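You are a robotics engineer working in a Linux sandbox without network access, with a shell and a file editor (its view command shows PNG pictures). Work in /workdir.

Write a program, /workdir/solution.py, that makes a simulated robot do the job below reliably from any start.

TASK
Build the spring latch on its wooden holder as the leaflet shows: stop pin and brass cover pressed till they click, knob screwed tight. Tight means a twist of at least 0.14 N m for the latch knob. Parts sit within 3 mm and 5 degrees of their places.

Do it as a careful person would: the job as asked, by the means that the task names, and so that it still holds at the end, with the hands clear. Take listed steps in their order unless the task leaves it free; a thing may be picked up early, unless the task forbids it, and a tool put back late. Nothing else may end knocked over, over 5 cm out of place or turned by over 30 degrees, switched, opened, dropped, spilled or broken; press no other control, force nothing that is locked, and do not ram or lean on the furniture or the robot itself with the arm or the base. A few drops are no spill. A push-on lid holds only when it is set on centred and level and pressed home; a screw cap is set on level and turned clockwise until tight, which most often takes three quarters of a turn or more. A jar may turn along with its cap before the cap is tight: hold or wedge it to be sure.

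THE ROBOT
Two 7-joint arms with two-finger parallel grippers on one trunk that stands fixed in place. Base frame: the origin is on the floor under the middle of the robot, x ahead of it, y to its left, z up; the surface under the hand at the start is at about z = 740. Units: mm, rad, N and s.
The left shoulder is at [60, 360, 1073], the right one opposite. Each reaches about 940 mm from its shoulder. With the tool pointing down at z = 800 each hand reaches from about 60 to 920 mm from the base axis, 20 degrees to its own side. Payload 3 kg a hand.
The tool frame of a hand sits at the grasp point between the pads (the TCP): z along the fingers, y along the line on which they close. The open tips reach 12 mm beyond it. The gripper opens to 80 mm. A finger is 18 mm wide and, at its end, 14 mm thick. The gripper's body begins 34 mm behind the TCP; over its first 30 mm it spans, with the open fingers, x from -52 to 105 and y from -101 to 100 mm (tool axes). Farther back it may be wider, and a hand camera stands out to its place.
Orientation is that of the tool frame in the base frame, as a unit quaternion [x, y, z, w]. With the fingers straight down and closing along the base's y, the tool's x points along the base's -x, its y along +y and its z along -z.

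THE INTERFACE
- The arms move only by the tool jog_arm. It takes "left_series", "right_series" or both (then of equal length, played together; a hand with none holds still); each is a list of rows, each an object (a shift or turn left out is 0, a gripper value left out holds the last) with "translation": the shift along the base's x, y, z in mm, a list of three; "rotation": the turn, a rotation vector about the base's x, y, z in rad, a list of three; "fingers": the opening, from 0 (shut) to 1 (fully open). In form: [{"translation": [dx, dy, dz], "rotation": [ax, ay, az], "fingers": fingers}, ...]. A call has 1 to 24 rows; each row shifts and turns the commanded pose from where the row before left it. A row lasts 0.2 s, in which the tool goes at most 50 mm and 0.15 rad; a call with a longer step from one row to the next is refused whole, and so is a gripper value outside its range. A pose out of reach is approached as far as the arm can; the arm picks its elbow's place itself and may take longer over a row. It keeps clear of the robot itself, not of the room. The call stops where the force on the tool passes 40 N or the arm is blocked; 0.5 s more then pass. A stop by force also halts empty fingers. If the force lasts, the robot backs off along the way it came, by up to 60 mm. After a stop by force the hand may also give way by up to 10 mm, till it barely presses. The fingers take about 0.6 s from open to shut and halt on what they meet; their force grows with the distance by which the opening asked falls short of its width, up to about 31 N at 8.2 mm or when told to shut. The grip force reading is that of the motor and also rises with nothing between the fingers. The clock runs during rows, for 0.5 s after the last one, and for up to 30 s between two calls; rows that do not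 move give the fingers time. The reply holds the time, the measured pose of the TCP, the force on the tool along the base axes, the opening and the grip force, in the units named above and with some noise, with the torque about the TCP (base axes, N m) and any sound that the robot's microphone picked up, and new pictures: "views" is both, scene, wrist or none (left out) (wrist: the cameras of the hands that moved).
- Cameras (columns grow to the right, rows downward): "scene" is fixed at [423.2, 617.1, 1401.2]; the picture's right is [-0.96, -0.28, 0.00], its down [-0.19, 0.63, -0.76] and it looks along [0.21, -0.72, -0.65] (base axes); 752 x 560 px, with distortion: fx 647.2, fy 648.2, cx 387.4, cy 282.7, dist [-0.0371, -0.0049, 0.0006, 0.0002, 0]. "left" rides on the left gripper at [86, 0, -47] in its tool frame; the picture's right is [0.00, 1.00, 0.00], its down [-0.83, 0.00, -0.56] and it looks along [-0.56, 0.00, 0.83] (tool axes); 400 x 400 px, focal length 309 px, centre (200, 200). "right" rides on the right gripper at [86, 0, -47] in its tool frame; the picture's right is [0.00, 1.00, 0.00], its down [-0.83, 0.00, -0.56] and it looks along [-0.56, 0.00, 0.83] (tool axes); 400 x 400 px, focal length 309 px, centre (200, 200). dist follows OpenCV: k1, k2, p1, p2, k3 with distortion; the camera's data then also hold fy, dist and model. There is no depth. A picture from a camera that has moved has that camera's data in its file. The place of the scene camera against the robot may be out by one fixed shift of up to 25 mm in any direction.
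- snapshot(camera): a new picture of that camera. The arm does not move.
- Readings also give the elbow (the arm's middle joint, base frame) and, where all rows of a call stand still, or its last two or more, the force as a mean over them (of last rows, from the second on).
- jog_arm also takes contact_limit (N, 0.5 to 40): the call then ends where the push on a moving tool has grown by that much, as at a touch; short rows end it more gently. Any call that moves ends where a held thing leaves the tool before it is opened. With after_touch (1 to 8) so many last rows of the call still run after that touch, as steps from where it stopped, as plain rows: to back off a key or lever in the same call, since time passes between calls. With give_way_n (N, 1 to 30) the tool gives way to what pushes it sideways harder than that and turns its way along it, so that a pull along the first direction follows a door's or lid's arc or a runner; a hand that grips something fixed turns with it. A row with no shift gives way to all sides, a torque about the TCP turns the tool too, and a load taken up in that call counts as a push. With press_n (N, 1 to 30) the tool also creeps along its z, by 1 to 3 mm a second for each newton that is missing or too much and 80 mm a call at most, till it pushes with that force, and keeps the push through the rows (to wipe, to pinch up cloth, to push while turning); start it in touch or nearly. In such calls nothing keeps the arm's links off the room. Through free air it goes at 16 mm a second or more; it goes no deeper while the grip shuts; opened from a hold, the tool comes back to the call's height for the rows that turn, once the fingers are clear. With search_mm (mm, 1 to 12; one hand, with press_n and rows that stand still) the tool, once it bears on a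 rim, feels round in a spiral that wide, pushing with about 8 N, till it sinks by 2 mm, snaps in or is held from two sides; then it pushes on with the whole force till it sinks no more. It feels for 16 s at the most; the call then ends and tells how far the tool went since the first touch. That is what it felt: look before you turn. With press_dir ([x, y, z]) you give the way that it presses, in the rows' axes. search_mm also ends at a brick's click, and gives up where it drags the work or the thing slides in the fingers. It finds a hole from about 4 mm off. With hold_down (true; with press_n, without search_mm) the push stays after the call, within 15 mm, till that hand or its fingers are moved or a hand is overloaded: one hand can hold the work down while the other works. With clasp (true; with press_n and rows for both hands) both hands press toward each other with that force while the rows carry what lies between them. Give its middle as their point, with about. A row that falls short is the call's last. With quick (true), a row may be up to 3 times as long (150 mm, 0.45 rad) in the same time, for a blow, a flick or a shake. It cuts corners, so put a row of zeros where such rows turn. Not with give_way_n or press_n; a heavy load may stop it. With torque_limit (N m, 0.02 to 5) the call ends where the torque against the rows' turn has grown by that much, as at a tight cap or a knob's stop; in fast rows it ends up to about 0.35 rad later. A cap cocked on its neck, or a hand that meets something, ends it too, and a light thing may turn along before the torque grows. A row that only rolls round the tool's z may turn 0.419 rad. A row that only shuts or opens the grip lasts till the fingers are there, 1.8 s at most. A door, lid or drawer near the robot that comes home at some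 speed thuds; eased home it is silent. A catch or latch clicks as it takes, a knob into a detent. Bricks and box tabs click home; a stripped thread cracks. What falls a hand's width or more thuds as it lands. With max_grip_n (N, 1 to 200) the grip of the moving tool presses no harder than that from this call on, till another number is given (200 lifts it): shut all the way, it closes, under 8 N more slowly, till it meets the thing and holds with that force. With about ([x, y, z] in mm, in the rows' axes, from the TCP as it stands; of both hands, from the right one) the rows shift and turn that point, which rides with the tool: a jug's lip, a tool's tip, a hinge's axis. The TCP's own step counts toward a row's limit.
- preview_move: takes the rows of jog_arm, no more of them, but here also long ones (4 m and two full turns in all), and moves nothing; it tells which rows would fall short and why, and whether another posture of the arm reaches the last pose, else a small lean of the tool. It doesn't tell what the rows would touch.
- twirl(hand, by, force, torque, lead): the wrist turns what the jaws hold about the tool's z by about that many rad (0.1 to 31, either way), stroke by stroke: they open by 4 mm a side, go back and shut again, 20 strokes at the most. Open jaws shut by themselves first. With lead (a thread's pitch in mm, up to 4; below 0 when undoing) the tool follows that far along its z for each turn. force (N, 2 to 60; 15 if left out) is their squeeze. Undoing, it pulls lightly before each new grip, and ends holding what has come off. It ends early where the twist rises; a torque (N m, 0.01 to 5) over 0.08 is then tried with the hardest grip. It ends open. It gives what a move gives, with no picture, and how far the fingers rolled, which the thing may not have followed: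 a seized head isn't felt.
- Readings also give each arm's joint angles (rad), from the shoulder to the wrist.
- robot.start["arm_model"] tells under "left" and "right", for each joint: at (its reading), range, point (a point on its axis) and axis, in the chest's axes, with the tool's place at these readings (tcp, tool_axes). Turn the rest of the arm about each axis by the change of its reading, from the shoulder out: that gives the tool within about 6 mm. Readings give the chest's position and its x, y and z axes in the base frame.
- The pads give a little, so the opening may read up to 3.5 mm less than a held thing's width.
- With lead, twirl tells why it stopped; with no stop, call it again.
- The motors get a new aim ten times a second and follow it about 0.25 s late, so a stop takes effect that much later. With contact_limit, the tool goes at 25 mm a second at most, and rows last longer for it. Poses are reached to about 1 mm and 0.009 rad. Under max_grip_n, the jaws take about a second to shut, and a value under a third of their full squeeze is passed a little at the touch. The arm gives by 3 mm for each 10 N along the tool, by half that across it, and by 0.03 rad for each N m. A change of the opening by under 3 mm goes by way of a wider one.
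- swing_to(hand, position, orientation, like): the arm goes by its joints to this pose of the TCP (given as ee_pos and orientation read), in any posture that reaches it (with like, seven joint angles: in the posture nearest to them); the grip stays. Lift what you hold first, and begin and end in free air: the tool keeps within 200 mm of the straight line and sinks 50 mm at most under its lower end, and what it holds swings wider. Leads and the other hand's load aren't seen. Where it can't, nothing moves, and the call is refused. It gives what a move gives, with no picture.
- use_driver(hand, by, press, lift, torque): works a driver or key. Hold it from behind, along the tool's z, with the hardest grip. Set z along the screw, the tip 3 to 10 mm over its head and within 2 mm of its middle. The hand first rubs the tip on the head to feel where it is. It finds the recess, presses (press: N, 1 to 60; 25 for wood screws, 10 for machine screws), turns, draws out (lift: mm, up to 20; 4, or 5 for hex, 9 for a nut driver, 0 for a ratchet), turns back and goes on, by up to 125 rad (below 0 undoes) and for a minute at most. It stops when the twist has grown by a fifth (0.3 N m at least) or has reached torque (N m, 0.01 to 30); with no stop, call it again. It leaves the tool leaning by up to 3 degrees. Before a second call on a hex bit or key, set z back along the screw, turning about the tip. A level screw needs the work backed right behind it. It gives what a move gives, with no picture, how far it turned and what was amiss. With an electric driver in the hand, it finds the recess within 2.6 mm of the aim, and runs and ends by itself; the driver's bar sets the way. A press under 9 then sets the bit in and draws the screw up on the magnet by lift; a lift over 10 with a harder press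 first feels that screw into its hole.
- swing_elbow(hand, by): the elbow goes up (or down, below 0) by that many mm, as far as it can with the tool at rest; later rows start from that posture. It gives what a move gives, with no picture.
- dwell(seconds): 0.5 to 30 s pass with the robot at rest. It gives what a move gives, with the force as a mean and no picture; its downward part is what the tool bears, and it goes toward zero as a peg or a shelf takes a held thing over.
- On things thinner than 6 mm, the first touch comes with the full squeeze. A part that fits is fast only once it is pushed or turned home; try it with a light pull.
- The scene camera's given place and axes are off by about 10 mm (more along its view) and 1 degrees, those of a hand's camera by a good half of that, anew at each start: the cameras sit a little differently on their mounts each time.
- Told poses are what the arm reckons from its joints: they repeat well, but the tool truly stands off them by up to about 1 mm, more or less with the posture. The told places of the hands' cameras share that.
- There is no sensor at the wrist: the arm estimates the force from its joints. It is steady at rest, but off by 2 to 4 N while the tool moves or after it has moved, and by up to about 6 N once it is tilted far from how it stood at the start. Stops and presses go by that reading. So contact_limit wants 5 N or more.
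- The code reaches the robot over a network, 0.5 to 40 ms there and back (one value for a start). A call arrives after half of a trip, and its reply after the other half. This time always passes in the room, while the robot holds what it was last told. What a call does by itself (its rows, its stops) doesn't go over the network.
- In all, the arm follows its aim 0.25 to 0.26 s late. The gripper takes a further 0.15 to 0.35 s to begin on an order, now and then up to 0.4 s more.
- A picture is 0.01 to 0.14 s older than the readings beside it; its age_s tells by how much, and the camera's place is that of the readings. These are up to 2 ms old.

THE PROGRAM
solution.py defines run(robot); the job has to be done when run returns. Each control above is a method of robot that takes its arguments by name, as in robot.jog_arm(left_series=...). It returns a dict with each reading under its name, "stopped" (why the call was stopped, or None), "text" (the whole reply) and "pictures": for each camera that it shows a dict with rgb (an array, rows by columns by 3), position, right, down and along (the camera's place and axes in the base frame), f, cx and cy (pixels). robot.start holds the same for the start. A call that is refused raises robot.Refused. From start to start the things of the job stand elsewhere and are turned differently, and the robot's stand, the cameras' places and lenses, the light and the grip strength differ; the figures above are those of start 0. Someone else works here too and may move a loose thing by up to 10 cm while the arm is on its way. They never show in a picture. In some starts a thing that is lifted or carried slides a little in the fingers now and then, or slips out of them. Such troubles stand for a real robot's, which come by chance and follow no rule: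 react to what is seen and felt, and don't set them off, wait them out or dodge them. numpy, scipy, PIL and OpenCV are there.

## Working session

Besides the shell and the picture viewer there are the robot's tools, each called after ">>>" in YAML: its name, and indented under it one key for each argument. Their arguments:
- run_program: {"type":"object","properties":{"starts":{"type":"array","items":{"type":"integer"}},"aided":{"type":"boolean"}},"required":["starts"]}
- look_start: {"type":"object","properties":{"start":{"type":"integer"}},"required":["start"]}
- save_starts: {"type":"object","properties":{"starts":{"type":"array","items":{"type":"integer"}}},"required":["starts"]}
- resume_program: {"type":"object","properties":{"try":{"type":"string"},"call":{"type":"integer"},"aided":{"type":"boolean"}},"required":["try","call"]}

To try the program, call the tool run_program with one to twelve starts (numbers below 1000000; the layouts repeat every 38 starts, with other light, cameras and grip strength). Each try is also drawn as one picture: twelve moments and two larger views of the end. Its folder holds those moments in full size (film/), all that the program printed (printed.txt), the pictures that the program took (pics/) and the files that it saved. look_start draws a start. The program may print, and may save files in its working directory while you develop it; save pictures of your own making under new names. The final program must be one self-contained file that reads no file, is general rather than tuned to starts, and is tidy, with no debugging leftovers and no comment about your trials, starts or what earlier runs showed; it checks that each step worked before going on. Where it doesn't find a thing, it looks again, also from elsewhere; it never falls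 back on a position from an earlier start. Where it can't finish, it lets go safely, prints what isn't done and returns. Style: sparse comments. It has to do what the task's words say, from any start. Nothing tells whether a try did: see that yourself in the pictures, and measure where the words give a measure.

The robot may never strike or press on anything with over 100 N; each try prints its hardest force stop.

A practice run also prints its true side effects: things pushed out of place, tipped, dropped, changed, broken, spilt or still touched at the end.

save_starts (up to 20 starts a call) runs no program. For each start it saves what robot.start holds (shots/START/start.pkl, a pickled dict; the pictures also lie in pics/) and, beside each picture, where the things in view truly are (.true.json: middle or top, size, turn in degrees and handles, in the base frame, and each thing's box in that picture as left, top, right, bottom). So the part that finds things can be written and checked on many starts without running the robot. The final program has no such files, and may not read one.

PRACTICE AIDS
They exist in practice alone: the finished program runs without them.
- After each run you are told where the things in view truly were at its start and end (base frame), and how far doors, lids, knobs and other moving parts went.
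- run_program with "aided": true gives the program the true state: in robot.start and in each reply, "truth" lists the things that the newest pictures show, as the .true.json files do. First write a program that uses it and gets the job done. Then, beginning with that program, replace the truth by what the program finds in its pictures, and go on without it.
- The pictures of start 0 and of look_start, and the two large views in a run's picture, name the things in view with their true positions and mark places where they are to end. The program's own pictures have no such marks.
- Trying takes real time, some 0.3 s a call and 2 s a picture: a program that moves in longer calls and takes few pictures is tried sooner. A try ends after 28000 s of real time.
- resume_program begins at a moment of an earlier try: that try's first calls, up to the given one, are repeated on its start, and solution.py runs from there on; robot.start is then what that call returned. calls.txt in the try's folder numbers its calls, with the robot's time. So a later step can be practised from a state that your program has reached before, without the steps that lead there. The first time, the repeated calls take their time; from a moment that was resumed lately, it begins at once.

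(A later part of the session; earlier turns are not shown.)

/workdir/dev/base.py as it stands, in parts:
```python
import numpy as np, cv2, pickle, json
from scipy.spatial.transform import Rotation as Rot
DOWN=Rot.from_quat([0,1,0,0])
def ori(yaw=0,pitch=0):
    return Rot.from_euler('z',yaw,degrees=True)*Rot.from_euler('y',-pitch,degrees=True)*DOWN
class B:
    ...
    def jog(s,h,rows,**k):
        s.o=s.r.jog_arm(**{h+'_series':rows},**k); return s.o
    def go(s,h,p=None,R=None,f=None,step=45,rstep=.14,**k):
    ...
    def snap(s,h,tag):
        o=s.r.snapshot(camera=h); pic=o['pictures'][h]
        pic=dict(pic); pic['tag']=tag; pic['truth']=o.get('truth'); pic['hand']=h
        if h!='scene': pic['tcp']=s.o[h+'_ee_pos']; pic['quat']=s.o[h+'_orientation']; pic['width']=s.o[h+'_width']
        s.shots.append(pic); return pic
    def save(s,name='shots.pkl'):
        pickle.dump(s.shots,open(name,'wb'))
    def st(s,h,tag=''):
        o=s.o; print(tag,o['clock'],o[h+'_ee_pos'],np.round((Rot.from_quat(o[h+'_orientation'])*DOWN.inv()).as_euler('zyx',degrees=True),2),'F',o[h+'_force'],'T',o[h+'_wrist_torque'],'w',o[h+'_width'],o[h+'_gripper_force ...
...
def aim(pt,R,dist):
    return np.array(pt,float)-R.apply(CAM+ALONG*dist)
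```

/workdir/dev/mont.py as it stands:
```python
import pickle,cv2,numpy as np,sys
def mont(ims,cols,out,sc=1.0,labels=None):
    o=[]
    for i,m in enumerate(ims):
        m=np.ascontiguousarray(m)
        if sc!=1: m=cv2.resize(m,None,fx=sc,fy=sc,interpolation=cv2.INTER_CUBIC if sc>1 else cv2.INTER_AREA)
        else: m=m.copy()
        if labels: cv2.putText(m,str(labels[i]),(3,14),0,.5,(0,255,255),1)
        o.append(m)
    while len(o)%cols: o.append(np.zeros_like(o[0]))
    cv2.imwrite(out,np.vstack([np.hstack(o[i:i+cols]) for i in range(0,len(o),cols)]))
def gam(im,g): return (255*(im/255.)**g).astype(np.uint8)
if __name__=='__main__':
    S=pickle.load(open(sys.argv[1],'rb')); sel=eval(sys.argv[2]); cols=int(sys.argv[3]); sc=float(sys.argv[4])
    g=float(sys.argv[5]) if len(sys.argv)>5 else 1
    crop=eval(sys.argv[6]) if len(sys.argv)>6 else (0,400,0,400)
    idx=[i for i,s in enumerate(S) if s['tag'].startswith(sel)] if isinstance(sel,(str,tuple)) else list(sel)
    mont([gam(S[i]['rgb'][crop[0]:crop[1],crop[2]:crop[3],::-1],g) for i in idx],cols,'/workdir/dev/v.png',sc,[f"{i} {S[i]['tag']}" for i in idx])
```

View /workdir/dev/v1.png

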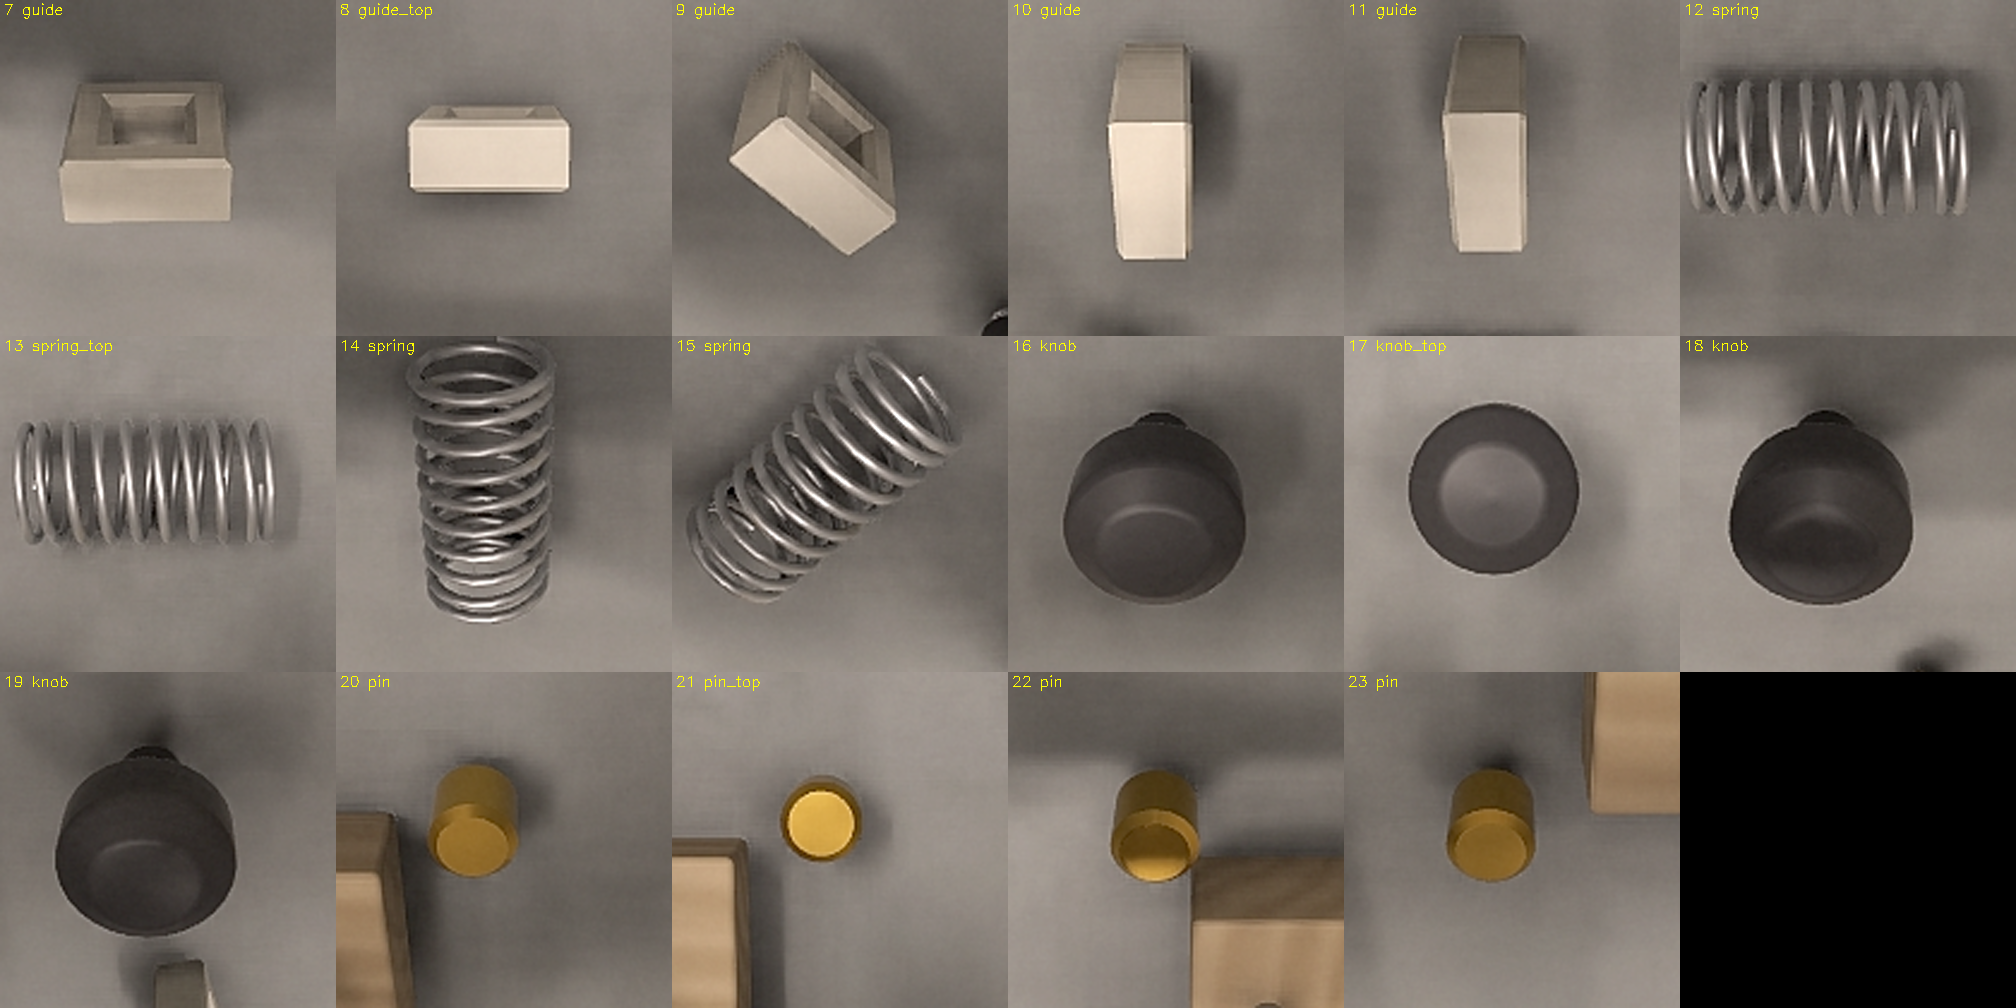

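View /workdir/dev/v.png

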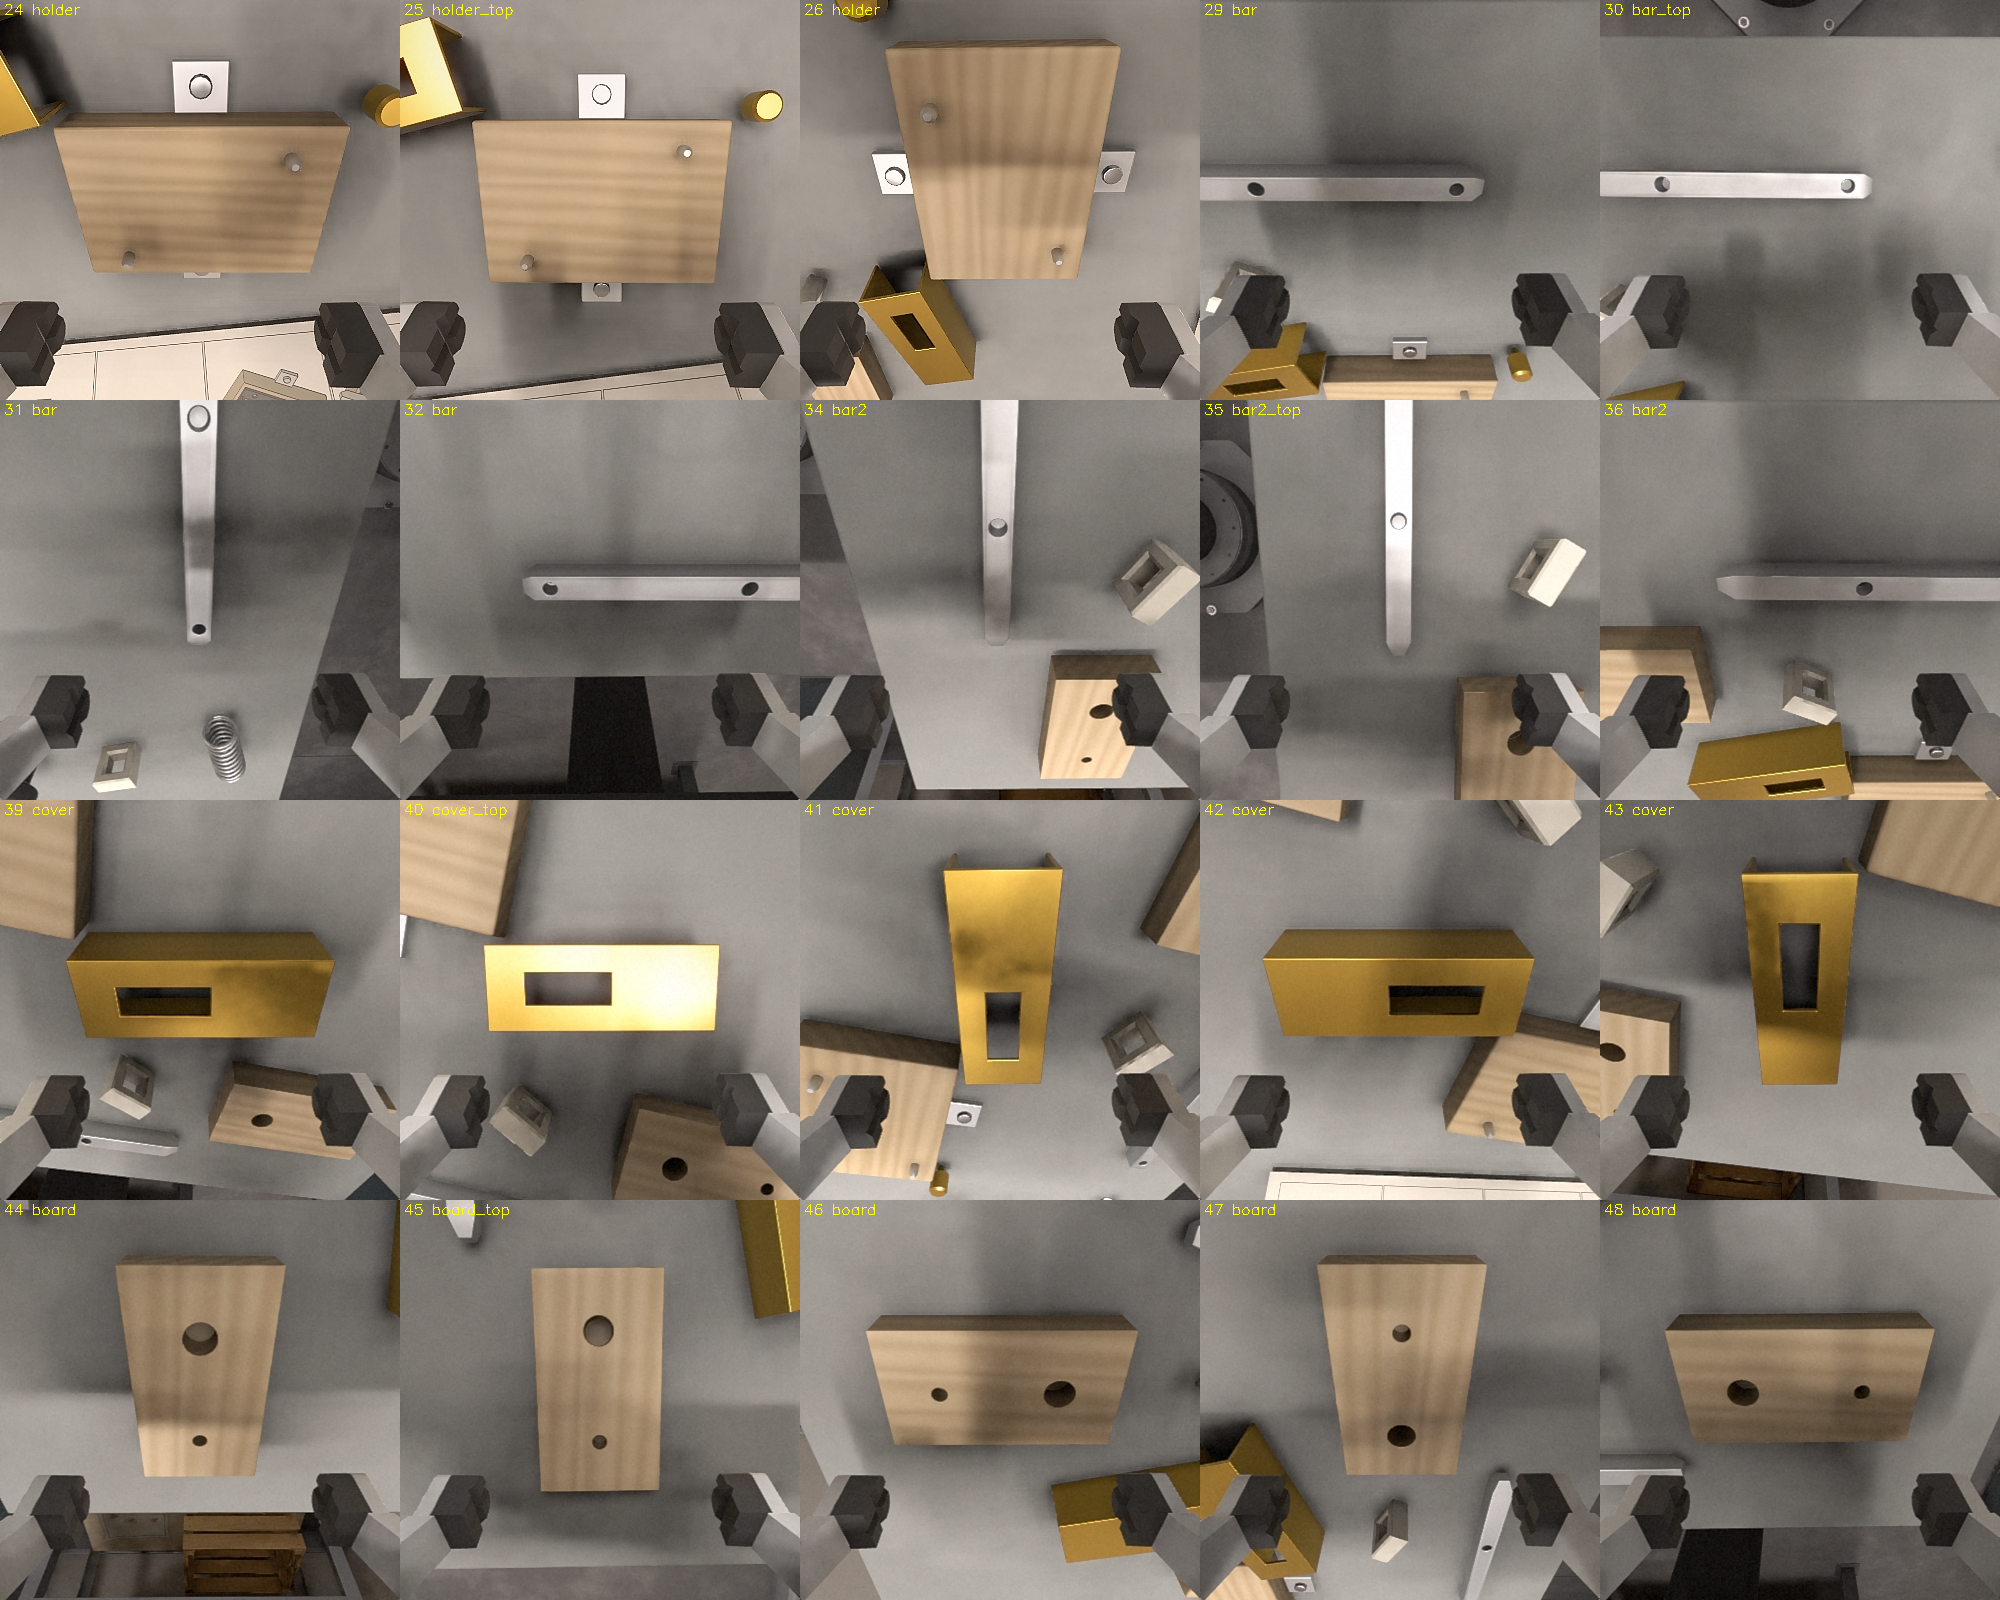

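```bash
cd /workdir; python3 - <<'E'
import re
s=open('dev/base.py').read()
s=s.replace("import numpy as np, cv2, pickle, json","import numpy as np, cv2, pickle, json\nnp.set_printoptions(suppress=True,precision=2,linewidth=200)")
s=s.replace("o=s.r.snapshot(camera=h); pic=o['pictures'][h]","o=s.r.snapshot(camera=h); pic=o['pictures'][h]; s.o={**s.o,**o}")
s=s.replace("pic['width']=s.o[h+'_width']","pic['width']=s.o[h+'_width']; pic['q']=s.o[h+'_joint angles']")
open('dev/base.py','w').write(s)
E
cat > dev/e4.py <<'E'
def run(robot):
    b=B(robot)
    still={'translation':[0,0,0]}
    o=robot.snapshot(camera='left'); print(o.keys()); 
    for h,o in (('left','right'),('right','left')):
        b.go(o,[450,400 if o=='left' else -400,1000],DOWN)
        c=np.array([680,25,758.])
        for yaw,pitch,z in ((0,0,830),(90,0,830),(0,0,830),(-90,0,830),(-90,25,850),(-90,-25,850),(0,-25,850),(0,25,850),(0,0,900)):
            R=ori(yaw,pitch)
            p=aim(c,R,150) if pitch else np.array([680,25,z])
            b.go(h,p,R); b.st(h,str(p))
            b.jog(h,[still]*2); b.st(h,'   still')
            b.snap(h,'holder')
        b.go(h,[760,-200 if h=='right' else 200,800],ori(-90 if h=='right' else 0))
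        for w in (80,60,40,20,0):
            b.jog(h,[{'fingers':w/80}]); b.jog(h,[still]*2); b.st(h,f'w{w}')
            b.snap(h,f'finger{w}')
        b.go(h,[620,-150 if h=='right' else 150,850],ori(0))
        b.snap('scene','hand')
        b.go(h,None,ori(90),f=80)
        b.snap('scene','hand')
        for d in (.3,.3,.3,.3,-.3,-.3,1,1,-2):
            b.jog(h,[{'translation':[d,0,0]}]); b.st(h,f'dx {d}')
        b.go(h,[620,-150 if h=='right' else 150,950],ori(0))
    b.save()
E
cat dev/base.py dev/e4.py > solution.py; python3 -c "import torch" ; python3 -c "import numba"; which gcc g++ cc; free -g
```

```text
               total        used        free      shared  buff/cache   available
Mem:               3           0           3           0           0           3
Swap:              0           0           0Traceback (most recent call last):
  File "<string>", line 1, in <module>
    import torch
ModuleNotFoundError: No module named 'torch'
Traceback (most recent call last):
  File "<string>", line 1, in <module>
    import numba
ModuleNotFoundError: No module named 'numba'
which: no gcc in (/usr/local/sbin:/usr/local/bin:/usr/sbin:/usr/bin:/sbin:/bin)
which: no g++ in (/usr/local/sbin:/usr/local/bin:/usr/sbin:/usr/bin:/sbin:/bin)
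which: no cc in (/usr/local/sbin:/usr/local/bin:/usr/sbin:/usr/bin:/sbin:/bin)
```

>>> run_program:
  starts: [16]

```text
start 16: the program ran to its end; ended at 119 s after 117 calls; force stops 0; side effects: none; picture: runs/007_start16/film.png
truly, at the start (base frame, mm): latch plate middle [676.0, 284.0, 749.0], turned -12.0 degrees; nylon guide middle [569.0, 166.0, 753.0], turned 103.0 degrees; nylon guide middle [577.0, -60.0, 753.0], turned -30.0 degrees; coil spring middle [497.0, 151.0, 751.0], turned -79.0 degrees; latch bar middle [513.0, -20.0, 746.0], turned -91.0 degrees; brass cover middle [653.0, -82.0, 754.0], turned 104.0 degrees; latch knob middle [636.0, 174.0, 760.0], turned -90.0 degrees; stop pin middle [657.0, 105.0, 750.0], turned -173.0 degrees; nylon wheel middle [548.0, 400.0, 749.0], turned -90.0 degrees; rubber buffer middle [640.0, 399.0, 769.0], turned -90.0 degrees; knob board middle [570.0, -165.0, 749.0], turned -90.0 degrees; axle washer middle [690.0, 399.0, 770.0], turned -90.0 degrees; rubber buffer middle [640.0, 451.0, 769.0], turned -90.0 degrees; brass bush middle [740.0, 399.0, 773.0], turned -90.0 degrees; axle washer middle [690.0, 451.0, 770.0], turned -90.0 degrees; axle board middle [715.0, 425.0, 756.0], turned -90.0 degrees
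truly, at the end (base frame, mm): latch plate middle [676.0, 284.0, 749.0], turned -12.0 degrees; nylon guide middle [577.0, -60.0, 753.0], turned -30.0 degrees; coil spring middle [497.0, 151.0, 751.0], turned -79.0 degrees; latch bar middle [513.0, -20.0, 746.0], turned -91.0 degrees; brass cover middle [653.0, -82.0, 754.0], turned 104.0 degrees; knob board middle [570.0, -165.0, 749.0], turned -90.0 degrees; leaflet middle [912.0, 85.0, 873.0], turned -80.0 degrees
0.0 0.0 None {}
   still 81.4 [681.0, -8.7, 827.0] [-89.85  -0.3   24.99] F [-0.8, 3.3, -2.3] T [-0.2, -0.12, -0.08] w 80.0 0.0 None {}
[713.94  25.   827.11] 83.9 [705.0, 16.2, 827.1] [-23.84  22.65   9.98] F [1.7, 3.2, -1.6] T [-0.12, 0.33, -0.1] w 80.0 0.1 None {}
   still 84.9 [705.0, 16.5, 827.1] [-23.86  22.76  10.  ] F [0.4, 3.3, -0.6] T [-0.22, 0.17, -0.16] w 80.0 0.1 None {}
[648.87  25.   828.42] 87.2 [648.2, 25.0, 828.3] [  0.   -24.82  -0.  ] F [0.2, 1.6, 0.0] T [0.14, 0.13, 0.02] w 80.0 0.0 None {}
   still 88.1 [648.4, 24.7, 828.3] [ -0.03 -24.82  -0.12] F [-1.6, 0.6, -0.1] T [0.2, 0.0, 0.08] w 80.0 0.1 None {}
[680  25 900] 89.6 [680.2, 24.7, 900.4] [ 0.   -0.23  0.23] F [0.9, 3.7, -0.3] T [-0.24, 0.16, -0.04] w 80.0 0.1 None {}
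   still 90.5 [680.1, 25.1, 900.4] [ 0.   -0.34  0.34] F [0.4, 4.2, 0.1] T [-0.29, 0.17, -0.07] w 80.0 0.0 None {}
w80 95.1 [761.1, -200.4, 799.2] [-90.16   0.41   0.08] F [-0.8, 3.5, -0.9] T [-0.13, 0.03, -0.09] w 80.0 0.2 None {}
w60 97.1 [761.1, -200.4, 799.2] [-90.16   0.41   0.08] F [-0.5, 3.9, -0.6] T [-0.18, 0.07, -0.1] w 60.0 0.0 None {}
w40 99.2 [761.1, -200.3, 799.2] [-90.16   0.41   0.08] F [-1.3, 3.1, -1.3] T [-0.08, -0.01, -0.09] w 40.0 0.0 None {}
w20 101.2 [761.1, -200.3, 799.2] [-90.16   0.41   0.08] F [-0.4, 2.6, -1.8] T [-0.1, 0.09, -0.1] w 20.0 0.1 None {}
w0 103.3 [761.1, -200.3, 799.2] [-90.16   0.41   0.08] F [-0.5, 2.1, -1.5] T [-0.02, 0.1, -0.12] w 0.0 17.5 None {}
dx 0.3 109.9 [619.2, -150.4, 849.5] [89.92  0.24 -0.24] F [0.5, 3.5, -0.3] T [-0.18, 0.05, -0.12] w 80.0 0.0 None {}
dx 0.3 110.6 [619.6, -150.6, 849.5] [89.92  0.32 -0.32] F [0.6, 3.0, -0.8] T [-0.17, 0.09, -0.13] w 80.0 0.1 None {}
dx 0.3 111.3 [619.5, -150.4, 849.7] [89.92  0.24 -0.24] F [0.8, 3.3, -1.4] T [-0.21, 0.18, -0.08] w 80.0 0.0 None {}
dx 0.3 112.0 [619.5, -150.4, 849.7] [89.92  0.24 -0.24] F [0.9, 3.3, -1.4] T [-0.21, 0.16, -0.04] w 80.0 0.1 None {}
dx -0.3 112.8 [619.5, -150.4, 849.7] [89.92  0.24 -0.24] F [0.8, 3.1, -0.8] T [-0.2, 0.15, -0.06] w 80.0 0.1 None {}
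dx -0.3 113.5 [619.5, -150.4, 849.7] [89.92  0.24 -0.24] F [1.2, 3.1, -0.4] T [-0.2, 0.19, -0.05] w 80.0 0.1 None {}
dx 1 114.2 [620.7, -150.4, 849.6] [89.92  0.24 -0.24] F [-1.5, 2.0, 0.3] T [-0.01, -0.16, -0.11] w 80.0 0.0 None {}
dx 1 114.9 [621.8, -150.4, 849.6] [89.92  0.24 -0.24] F [-0.1, 1.0, 0.5] T [0.14, -0.02, -0.01] w 80.0 0.1 None {}
dx -2 115.6 [619.8, -150.5, 849.7] [89.92  0.24 -0.24] F [1.6, 4.4, 0.2] T [-0.09, 0.19, -0.06] w 80.0 0.0 None {}
```

```bash
cd /workdir; head -48 runs/007_start16/printed.txt | cut -c1-420 | sed 's/T \[.*\] w/w/' | sed -n '1,12p;24,36p'; python3 - <<'E'
import pickle,numpy as np
np.set_printoptions(suppress=True,precision=4,linewidth=200)
from scipy.spatial.transform import Rotation as Rot
S=pickle.load(open('/workdir/runs/007_start16/shots.pkl','rb'))
for i,p in enumerate(S):
    if p['hand']=='scene' or p['tag'] in('finger60','finger40','finger20'): continue
    R=Rot.from_quat(p['quat'])
    print(i,p['hand'],p['tag'],R.inv().apply(p['position']-np.array(p['tcp'])).round(2),R.inv().apply(p['along']).round(4),R.inv().apply(p['right']).round(4))
E
python3 dev/mont.py runs/007_start16/shots.pkl "[9,11,13,25,27,29]" 2 2.5 0.6 "(240,400,0,400)"
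```

```text
dict_keys(['stopped', 'text', 'taken', 'pictures'])
[680  25 830] 4.3 [680.3, 25.5, 829.8] [-0.    0.11  0.23] F [0.3, 1.0, 1.2] w 80.0 0.0 None {}
   still 5.2 [679.5, 24.9, 829.7] [-0.11 -0.11 -0.  ] F [0.0, -0.2, 0.2] w 80.0 0.0 None {}
[680  25 830] 8.1 [679.8, 25.2, 829.6] [90.32 -0.   -0.16] F [-1.3, 1.7, 1.1] w 80.0 0.1 None {}
   still 9.0 [679.9, 25.3, 829.9] [90.16 -0.   -0.16] F [-0.9, 1.0, 1.3] w 80.0 0.0 None {}
[680  25 830] 12.0 [680.0, 25.7, 829.6] [-0.23 -0.23  0.23] F [1.4, -0.5, -0.4] w 80.0 0.1 None {}
   still 12.9 [679.9, 25.5, 829.6] [ 0.   -0.23  0.11] F [1.1, -0.7, 0.0] w 80.0 0.1 None {}
[680  25 830] 15.8 [680.1, 25.3, 829.7] [-90.16   0.16   0.49] F [-0.5, -1.2, -0.5] w 80.0 0.1 None {}
   still 16.7 [679.7, 25.2, 829.9] [-90.     0.08   0.41] F [-0.5, -1.5, -0.7] w 80.0 0.1 None {}
[680.    56.13 828.42] 18.8 [679.6, 55.3, 828.0] [-90.1   -0.06 -24.91] F [-1.8, 0.8, -0.8] w 80.0 0.2 None {}
   still 20.5 [679.7, 56.1, 828.0] [-90.1   -0.06 -24.91] F [-1.7, 0.8, -1.1] w 80.0 0.1 None {}
[680.    -8.94 827.11] 23.2 [680.6, -8.7, 827.0] [-89.96   0.18  24.83] F [-0.3, 1.1, 1.6] w 80.0 0.1 None {}
w0 45.0 [759.6, 199.6, 799.5] [0.11 0.   0.11] F [-0.5, 1.6, 1.6] w 0.0 17.6 None {}
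dx 0.3 50.1 [620.4, 150.1, 850.5] [89.67 -0.32 -0.33] F [-3.2, 0.4, 0.3] w 80.0 0.0 None {}
dx 0.3 50.8 [620.5, 150.1, 850.5] [89.67 -0.32 -0.33] F [-3.1, 0.4, 0.1] w 80.0 0.0 None {}
dx 0.3 51.5 [621.4, 150.2, 850.3] [89.67 -0.32 -0.33] F [-2.6, 0.4, 0.2] w 80.0 0.0 None {}
dx 0.3 52.2 [621.4, 150.1, 850.4] [89.67 -0.32 -0.33] F [-2.3, 0.1, 0.3] w 80.0 0.1 None {}
dx -0.3 52.9 [621.4, 150.1, 850.4] [89.67 -0.32 -0.33] F [-2.2, 0.2, 0.3] w 80.0 0.1 None {}
dx -0.3 53.6 [621.4, 150.1, 850.4] [89.67 -0.32 -0.33] F [-2.3, 0.1, -0.1] w 80.0 0.1 None {}
dx 1 54.3 [621.4, 150.1, 850.4] [89.67 -0.32 -0.33] F [-2.3, 0.3, -0.2] w 80.0 0.2 None {}
dx 1 55.1 [622.5, 150.1, 850.5] [89.67 -0.32 -0.33] F [-2.7, 0.2, 0.7] w 80.0 0.0 None {}
dx -2 55.8 [620.7, 150.1, 850.3] [89.67 -0.32 -0.33] F [-2.0, 0.6, 1.0] w 80.0 0.0 None {}
[680  25 830] 63.7 [679.0, 24.9, 829.8] [ 0.    0.23 -0.11] F [1.8, 2.2, 0.3] w 80.0 0.0 None {}
   still 64.6 [679.0, 24.6, 829.7] [ 0.  0. -0.] F [0.6, 3.8, 0.1] w 80.0 0.0 None {}
[680  25 830] 67.5 [681.0, 25.1, 830.1] [90.08 -0.16  0.  ] F [0.7, 1.2, -0.5] w 80.0 0.0 None {}
0 left holder [ 85.51  -0.07 -47.47] [-0.5602 -0.0002  0.8283] [-0.0007  1.     -0.0002]
1 left holder [ 85.64  -0.06 -47.76] [-0.5605 -0.0001  0.8281] [-0.0016  1.     -0.001 ]
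2 left holder [ 85.61  -0.41 -47.54] [-0.5608 -0.0003  0.8281] [-0.0007  1.     -0.0002]
3 left holder [ 85.64   0.03 -47.7 ] [-0.5623 -0.0021  0.8269] [-0.0011  1.      0.0019]
4 left holder [ 85.35   0.21 -47.46] [-0.5626 -0.0019  0.8269] [0.0001 1.     0.0024]
5 left holder [ 85.76   0.02 -47.48] [-0.5636 -0.0025  0.826 ] [-0.0022  1.      0.0015]
6 left holder [ 85.61   0.07 -47.36] [-0.5626 -0.0029  0.8268] [-0.0029  1.      0.0015]
7 left holder [ 85.56  -0.58 -47.42] [-0.5613  0.0007  0.8276] [-0.      1.     -0.0008]
8 left holder [ 85.7   -0.23 -47.2 ] [-0.5613 -0.      0.8276] [-0.0005  1.     -0.0004]
9 left finger80 [ 85.4   -0.43 -47.8 ] [-0.5612 -0.0018  0.8276] [-0.0007  1.      0.0017]
13 left finger0 [ 85.4   -0.43 -47.8 ] [-0.5612 -0.0018  0.8276] [-0.0007  1.      0.0017]
16 right holder [ 86.4   0.9 -46.2] [-0.5607 -0.0013  0.8281] [-0.0011  1.      0.0008]
17 right holder [ 86.2   -0.37 -46.2 ] [-0.5625  0.0005  0.8269] [-0.0002  1.     -0.0007]
18 right holder [ 86.91   0.57 -46.45] [-0.5601 -0.0006  0.8283] [-0.0012  1.     -0.0001]
19 right holder [ 87.57   0.31 -46.58] [-0.5619 -0.0027  0.8272] [-0.0024  1.      0.0015]
20 right holder [ 87.86   0.15 -46.63] [-0.5626 -0.0011  0.8268] [0.0004 1.     0.0016]
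21 right holder [ 87.27   0.07 -45.94] [-0.563  -0.0018  0.8264] [-0.0015  1.      0.0013]
22 right holder [ 86.79   0.7  -46.09] [-0.5621 -0.0011  0.827 ] [-0.0021  1.     -0.0001]
23 right holder [ 86.5    0.65 -46.18] [-0.5604 -0.0011  0.8283] [-0.0017  1.      0.0002]
24 right holder [ 86.52   0.78 -46.32] [-0.5598 -0.002   0.8286] [-0.0012  1.      0.0015]
25 right finger80 [ 87.47   0.23 -46.18] [-0.562  -0.0017  0.8271] [-0.0012  1.      0.0011]
29 right finger0 [ 87.37   0.23 -46.18] [-0.562  -0.0017  0.8271] [-0.0012  1.      0.0011]
```

View /workdir/dev/v.png

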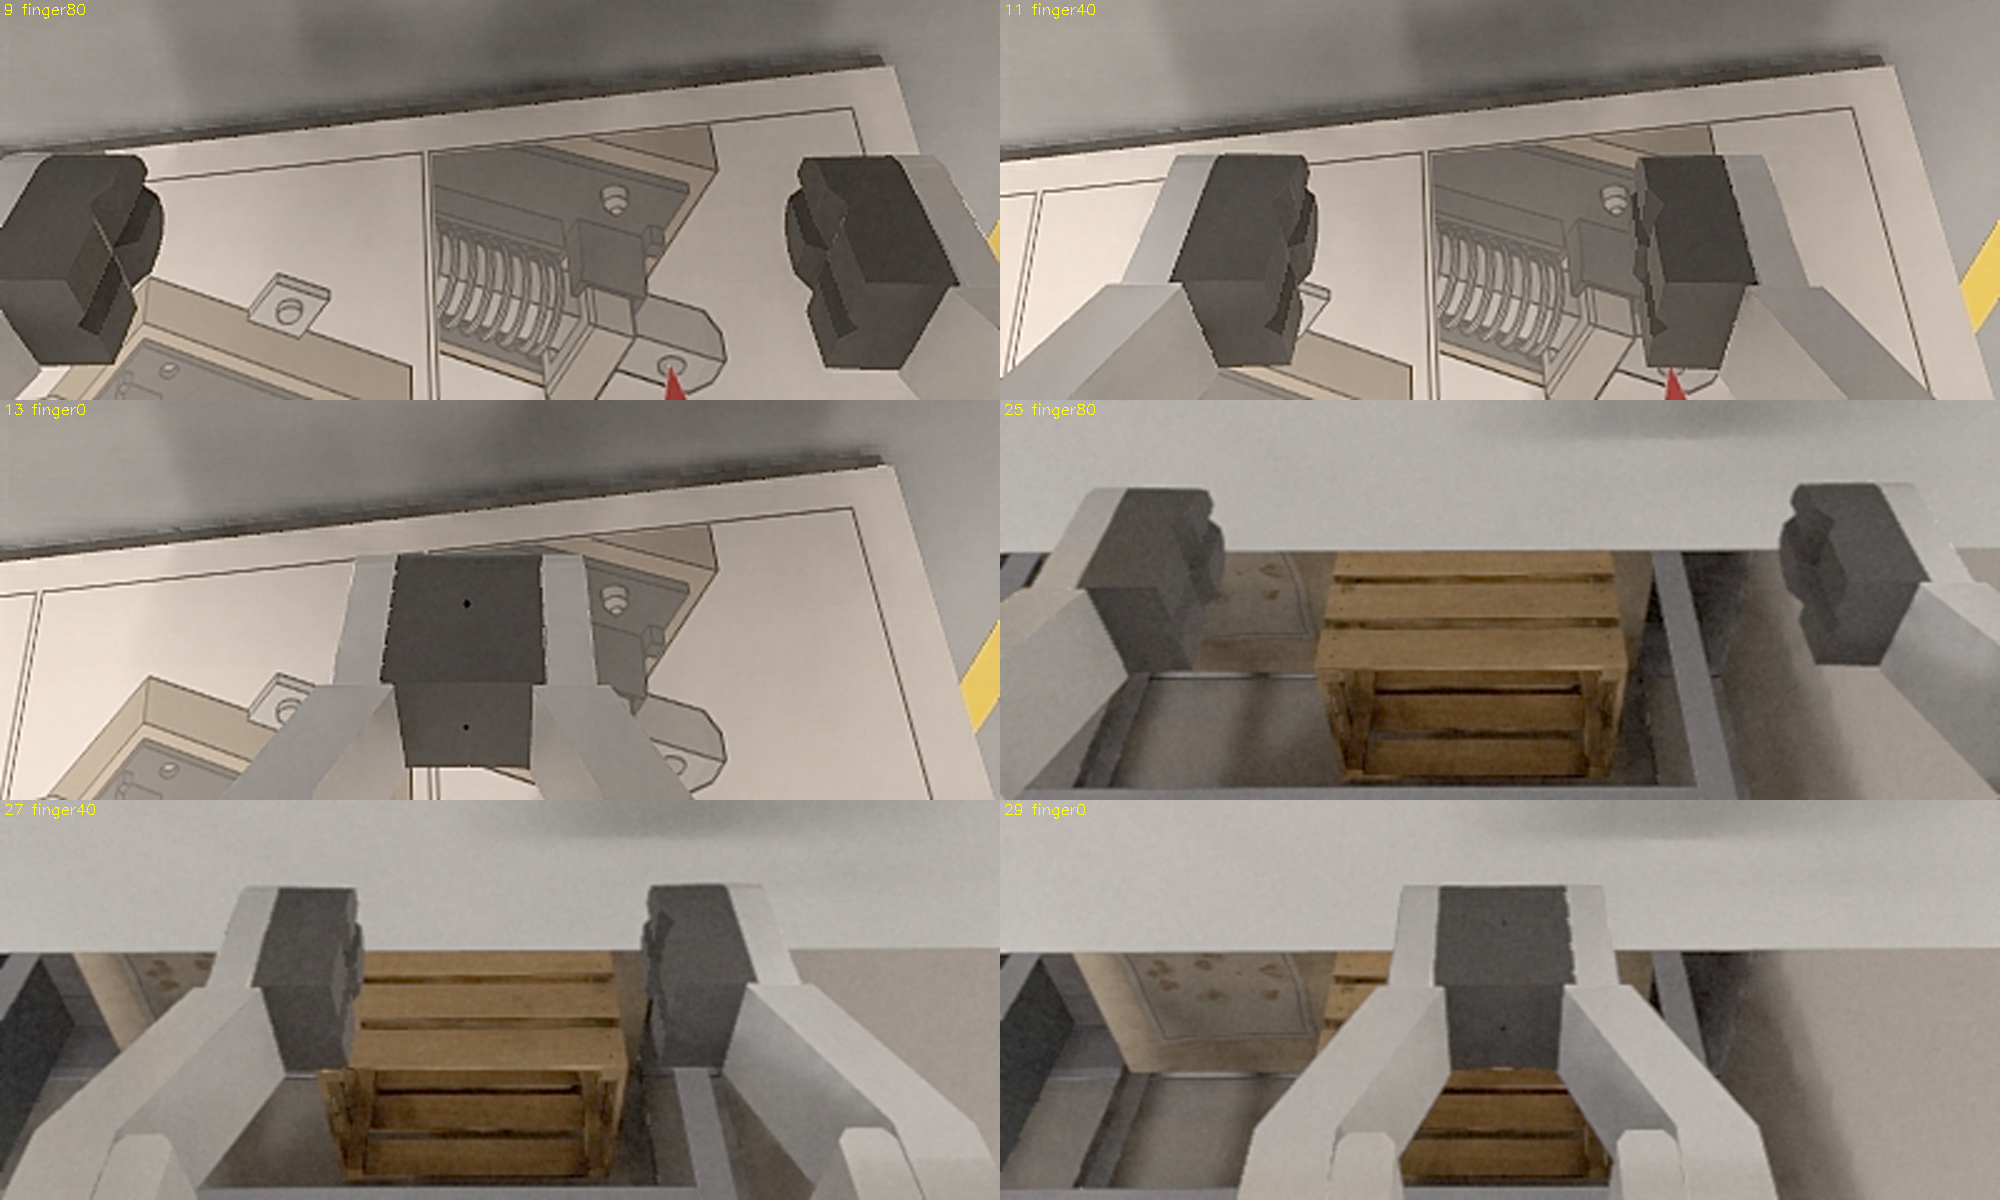

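```bash
cd /workdir; python3 - <<'E'
import pickle,cv2,numpy as np,sys
sys.path.insert(0,'dev')
from mont import *
S=pickle.load(open('/workdir/runs/007_start16/shots.pkl','rb'))
mont([S[i]['rgb'][:,:,::-1] for i in (14,15,30,31)],2,'dev/v.png',1.2)
E
```

```text
(no output)
```

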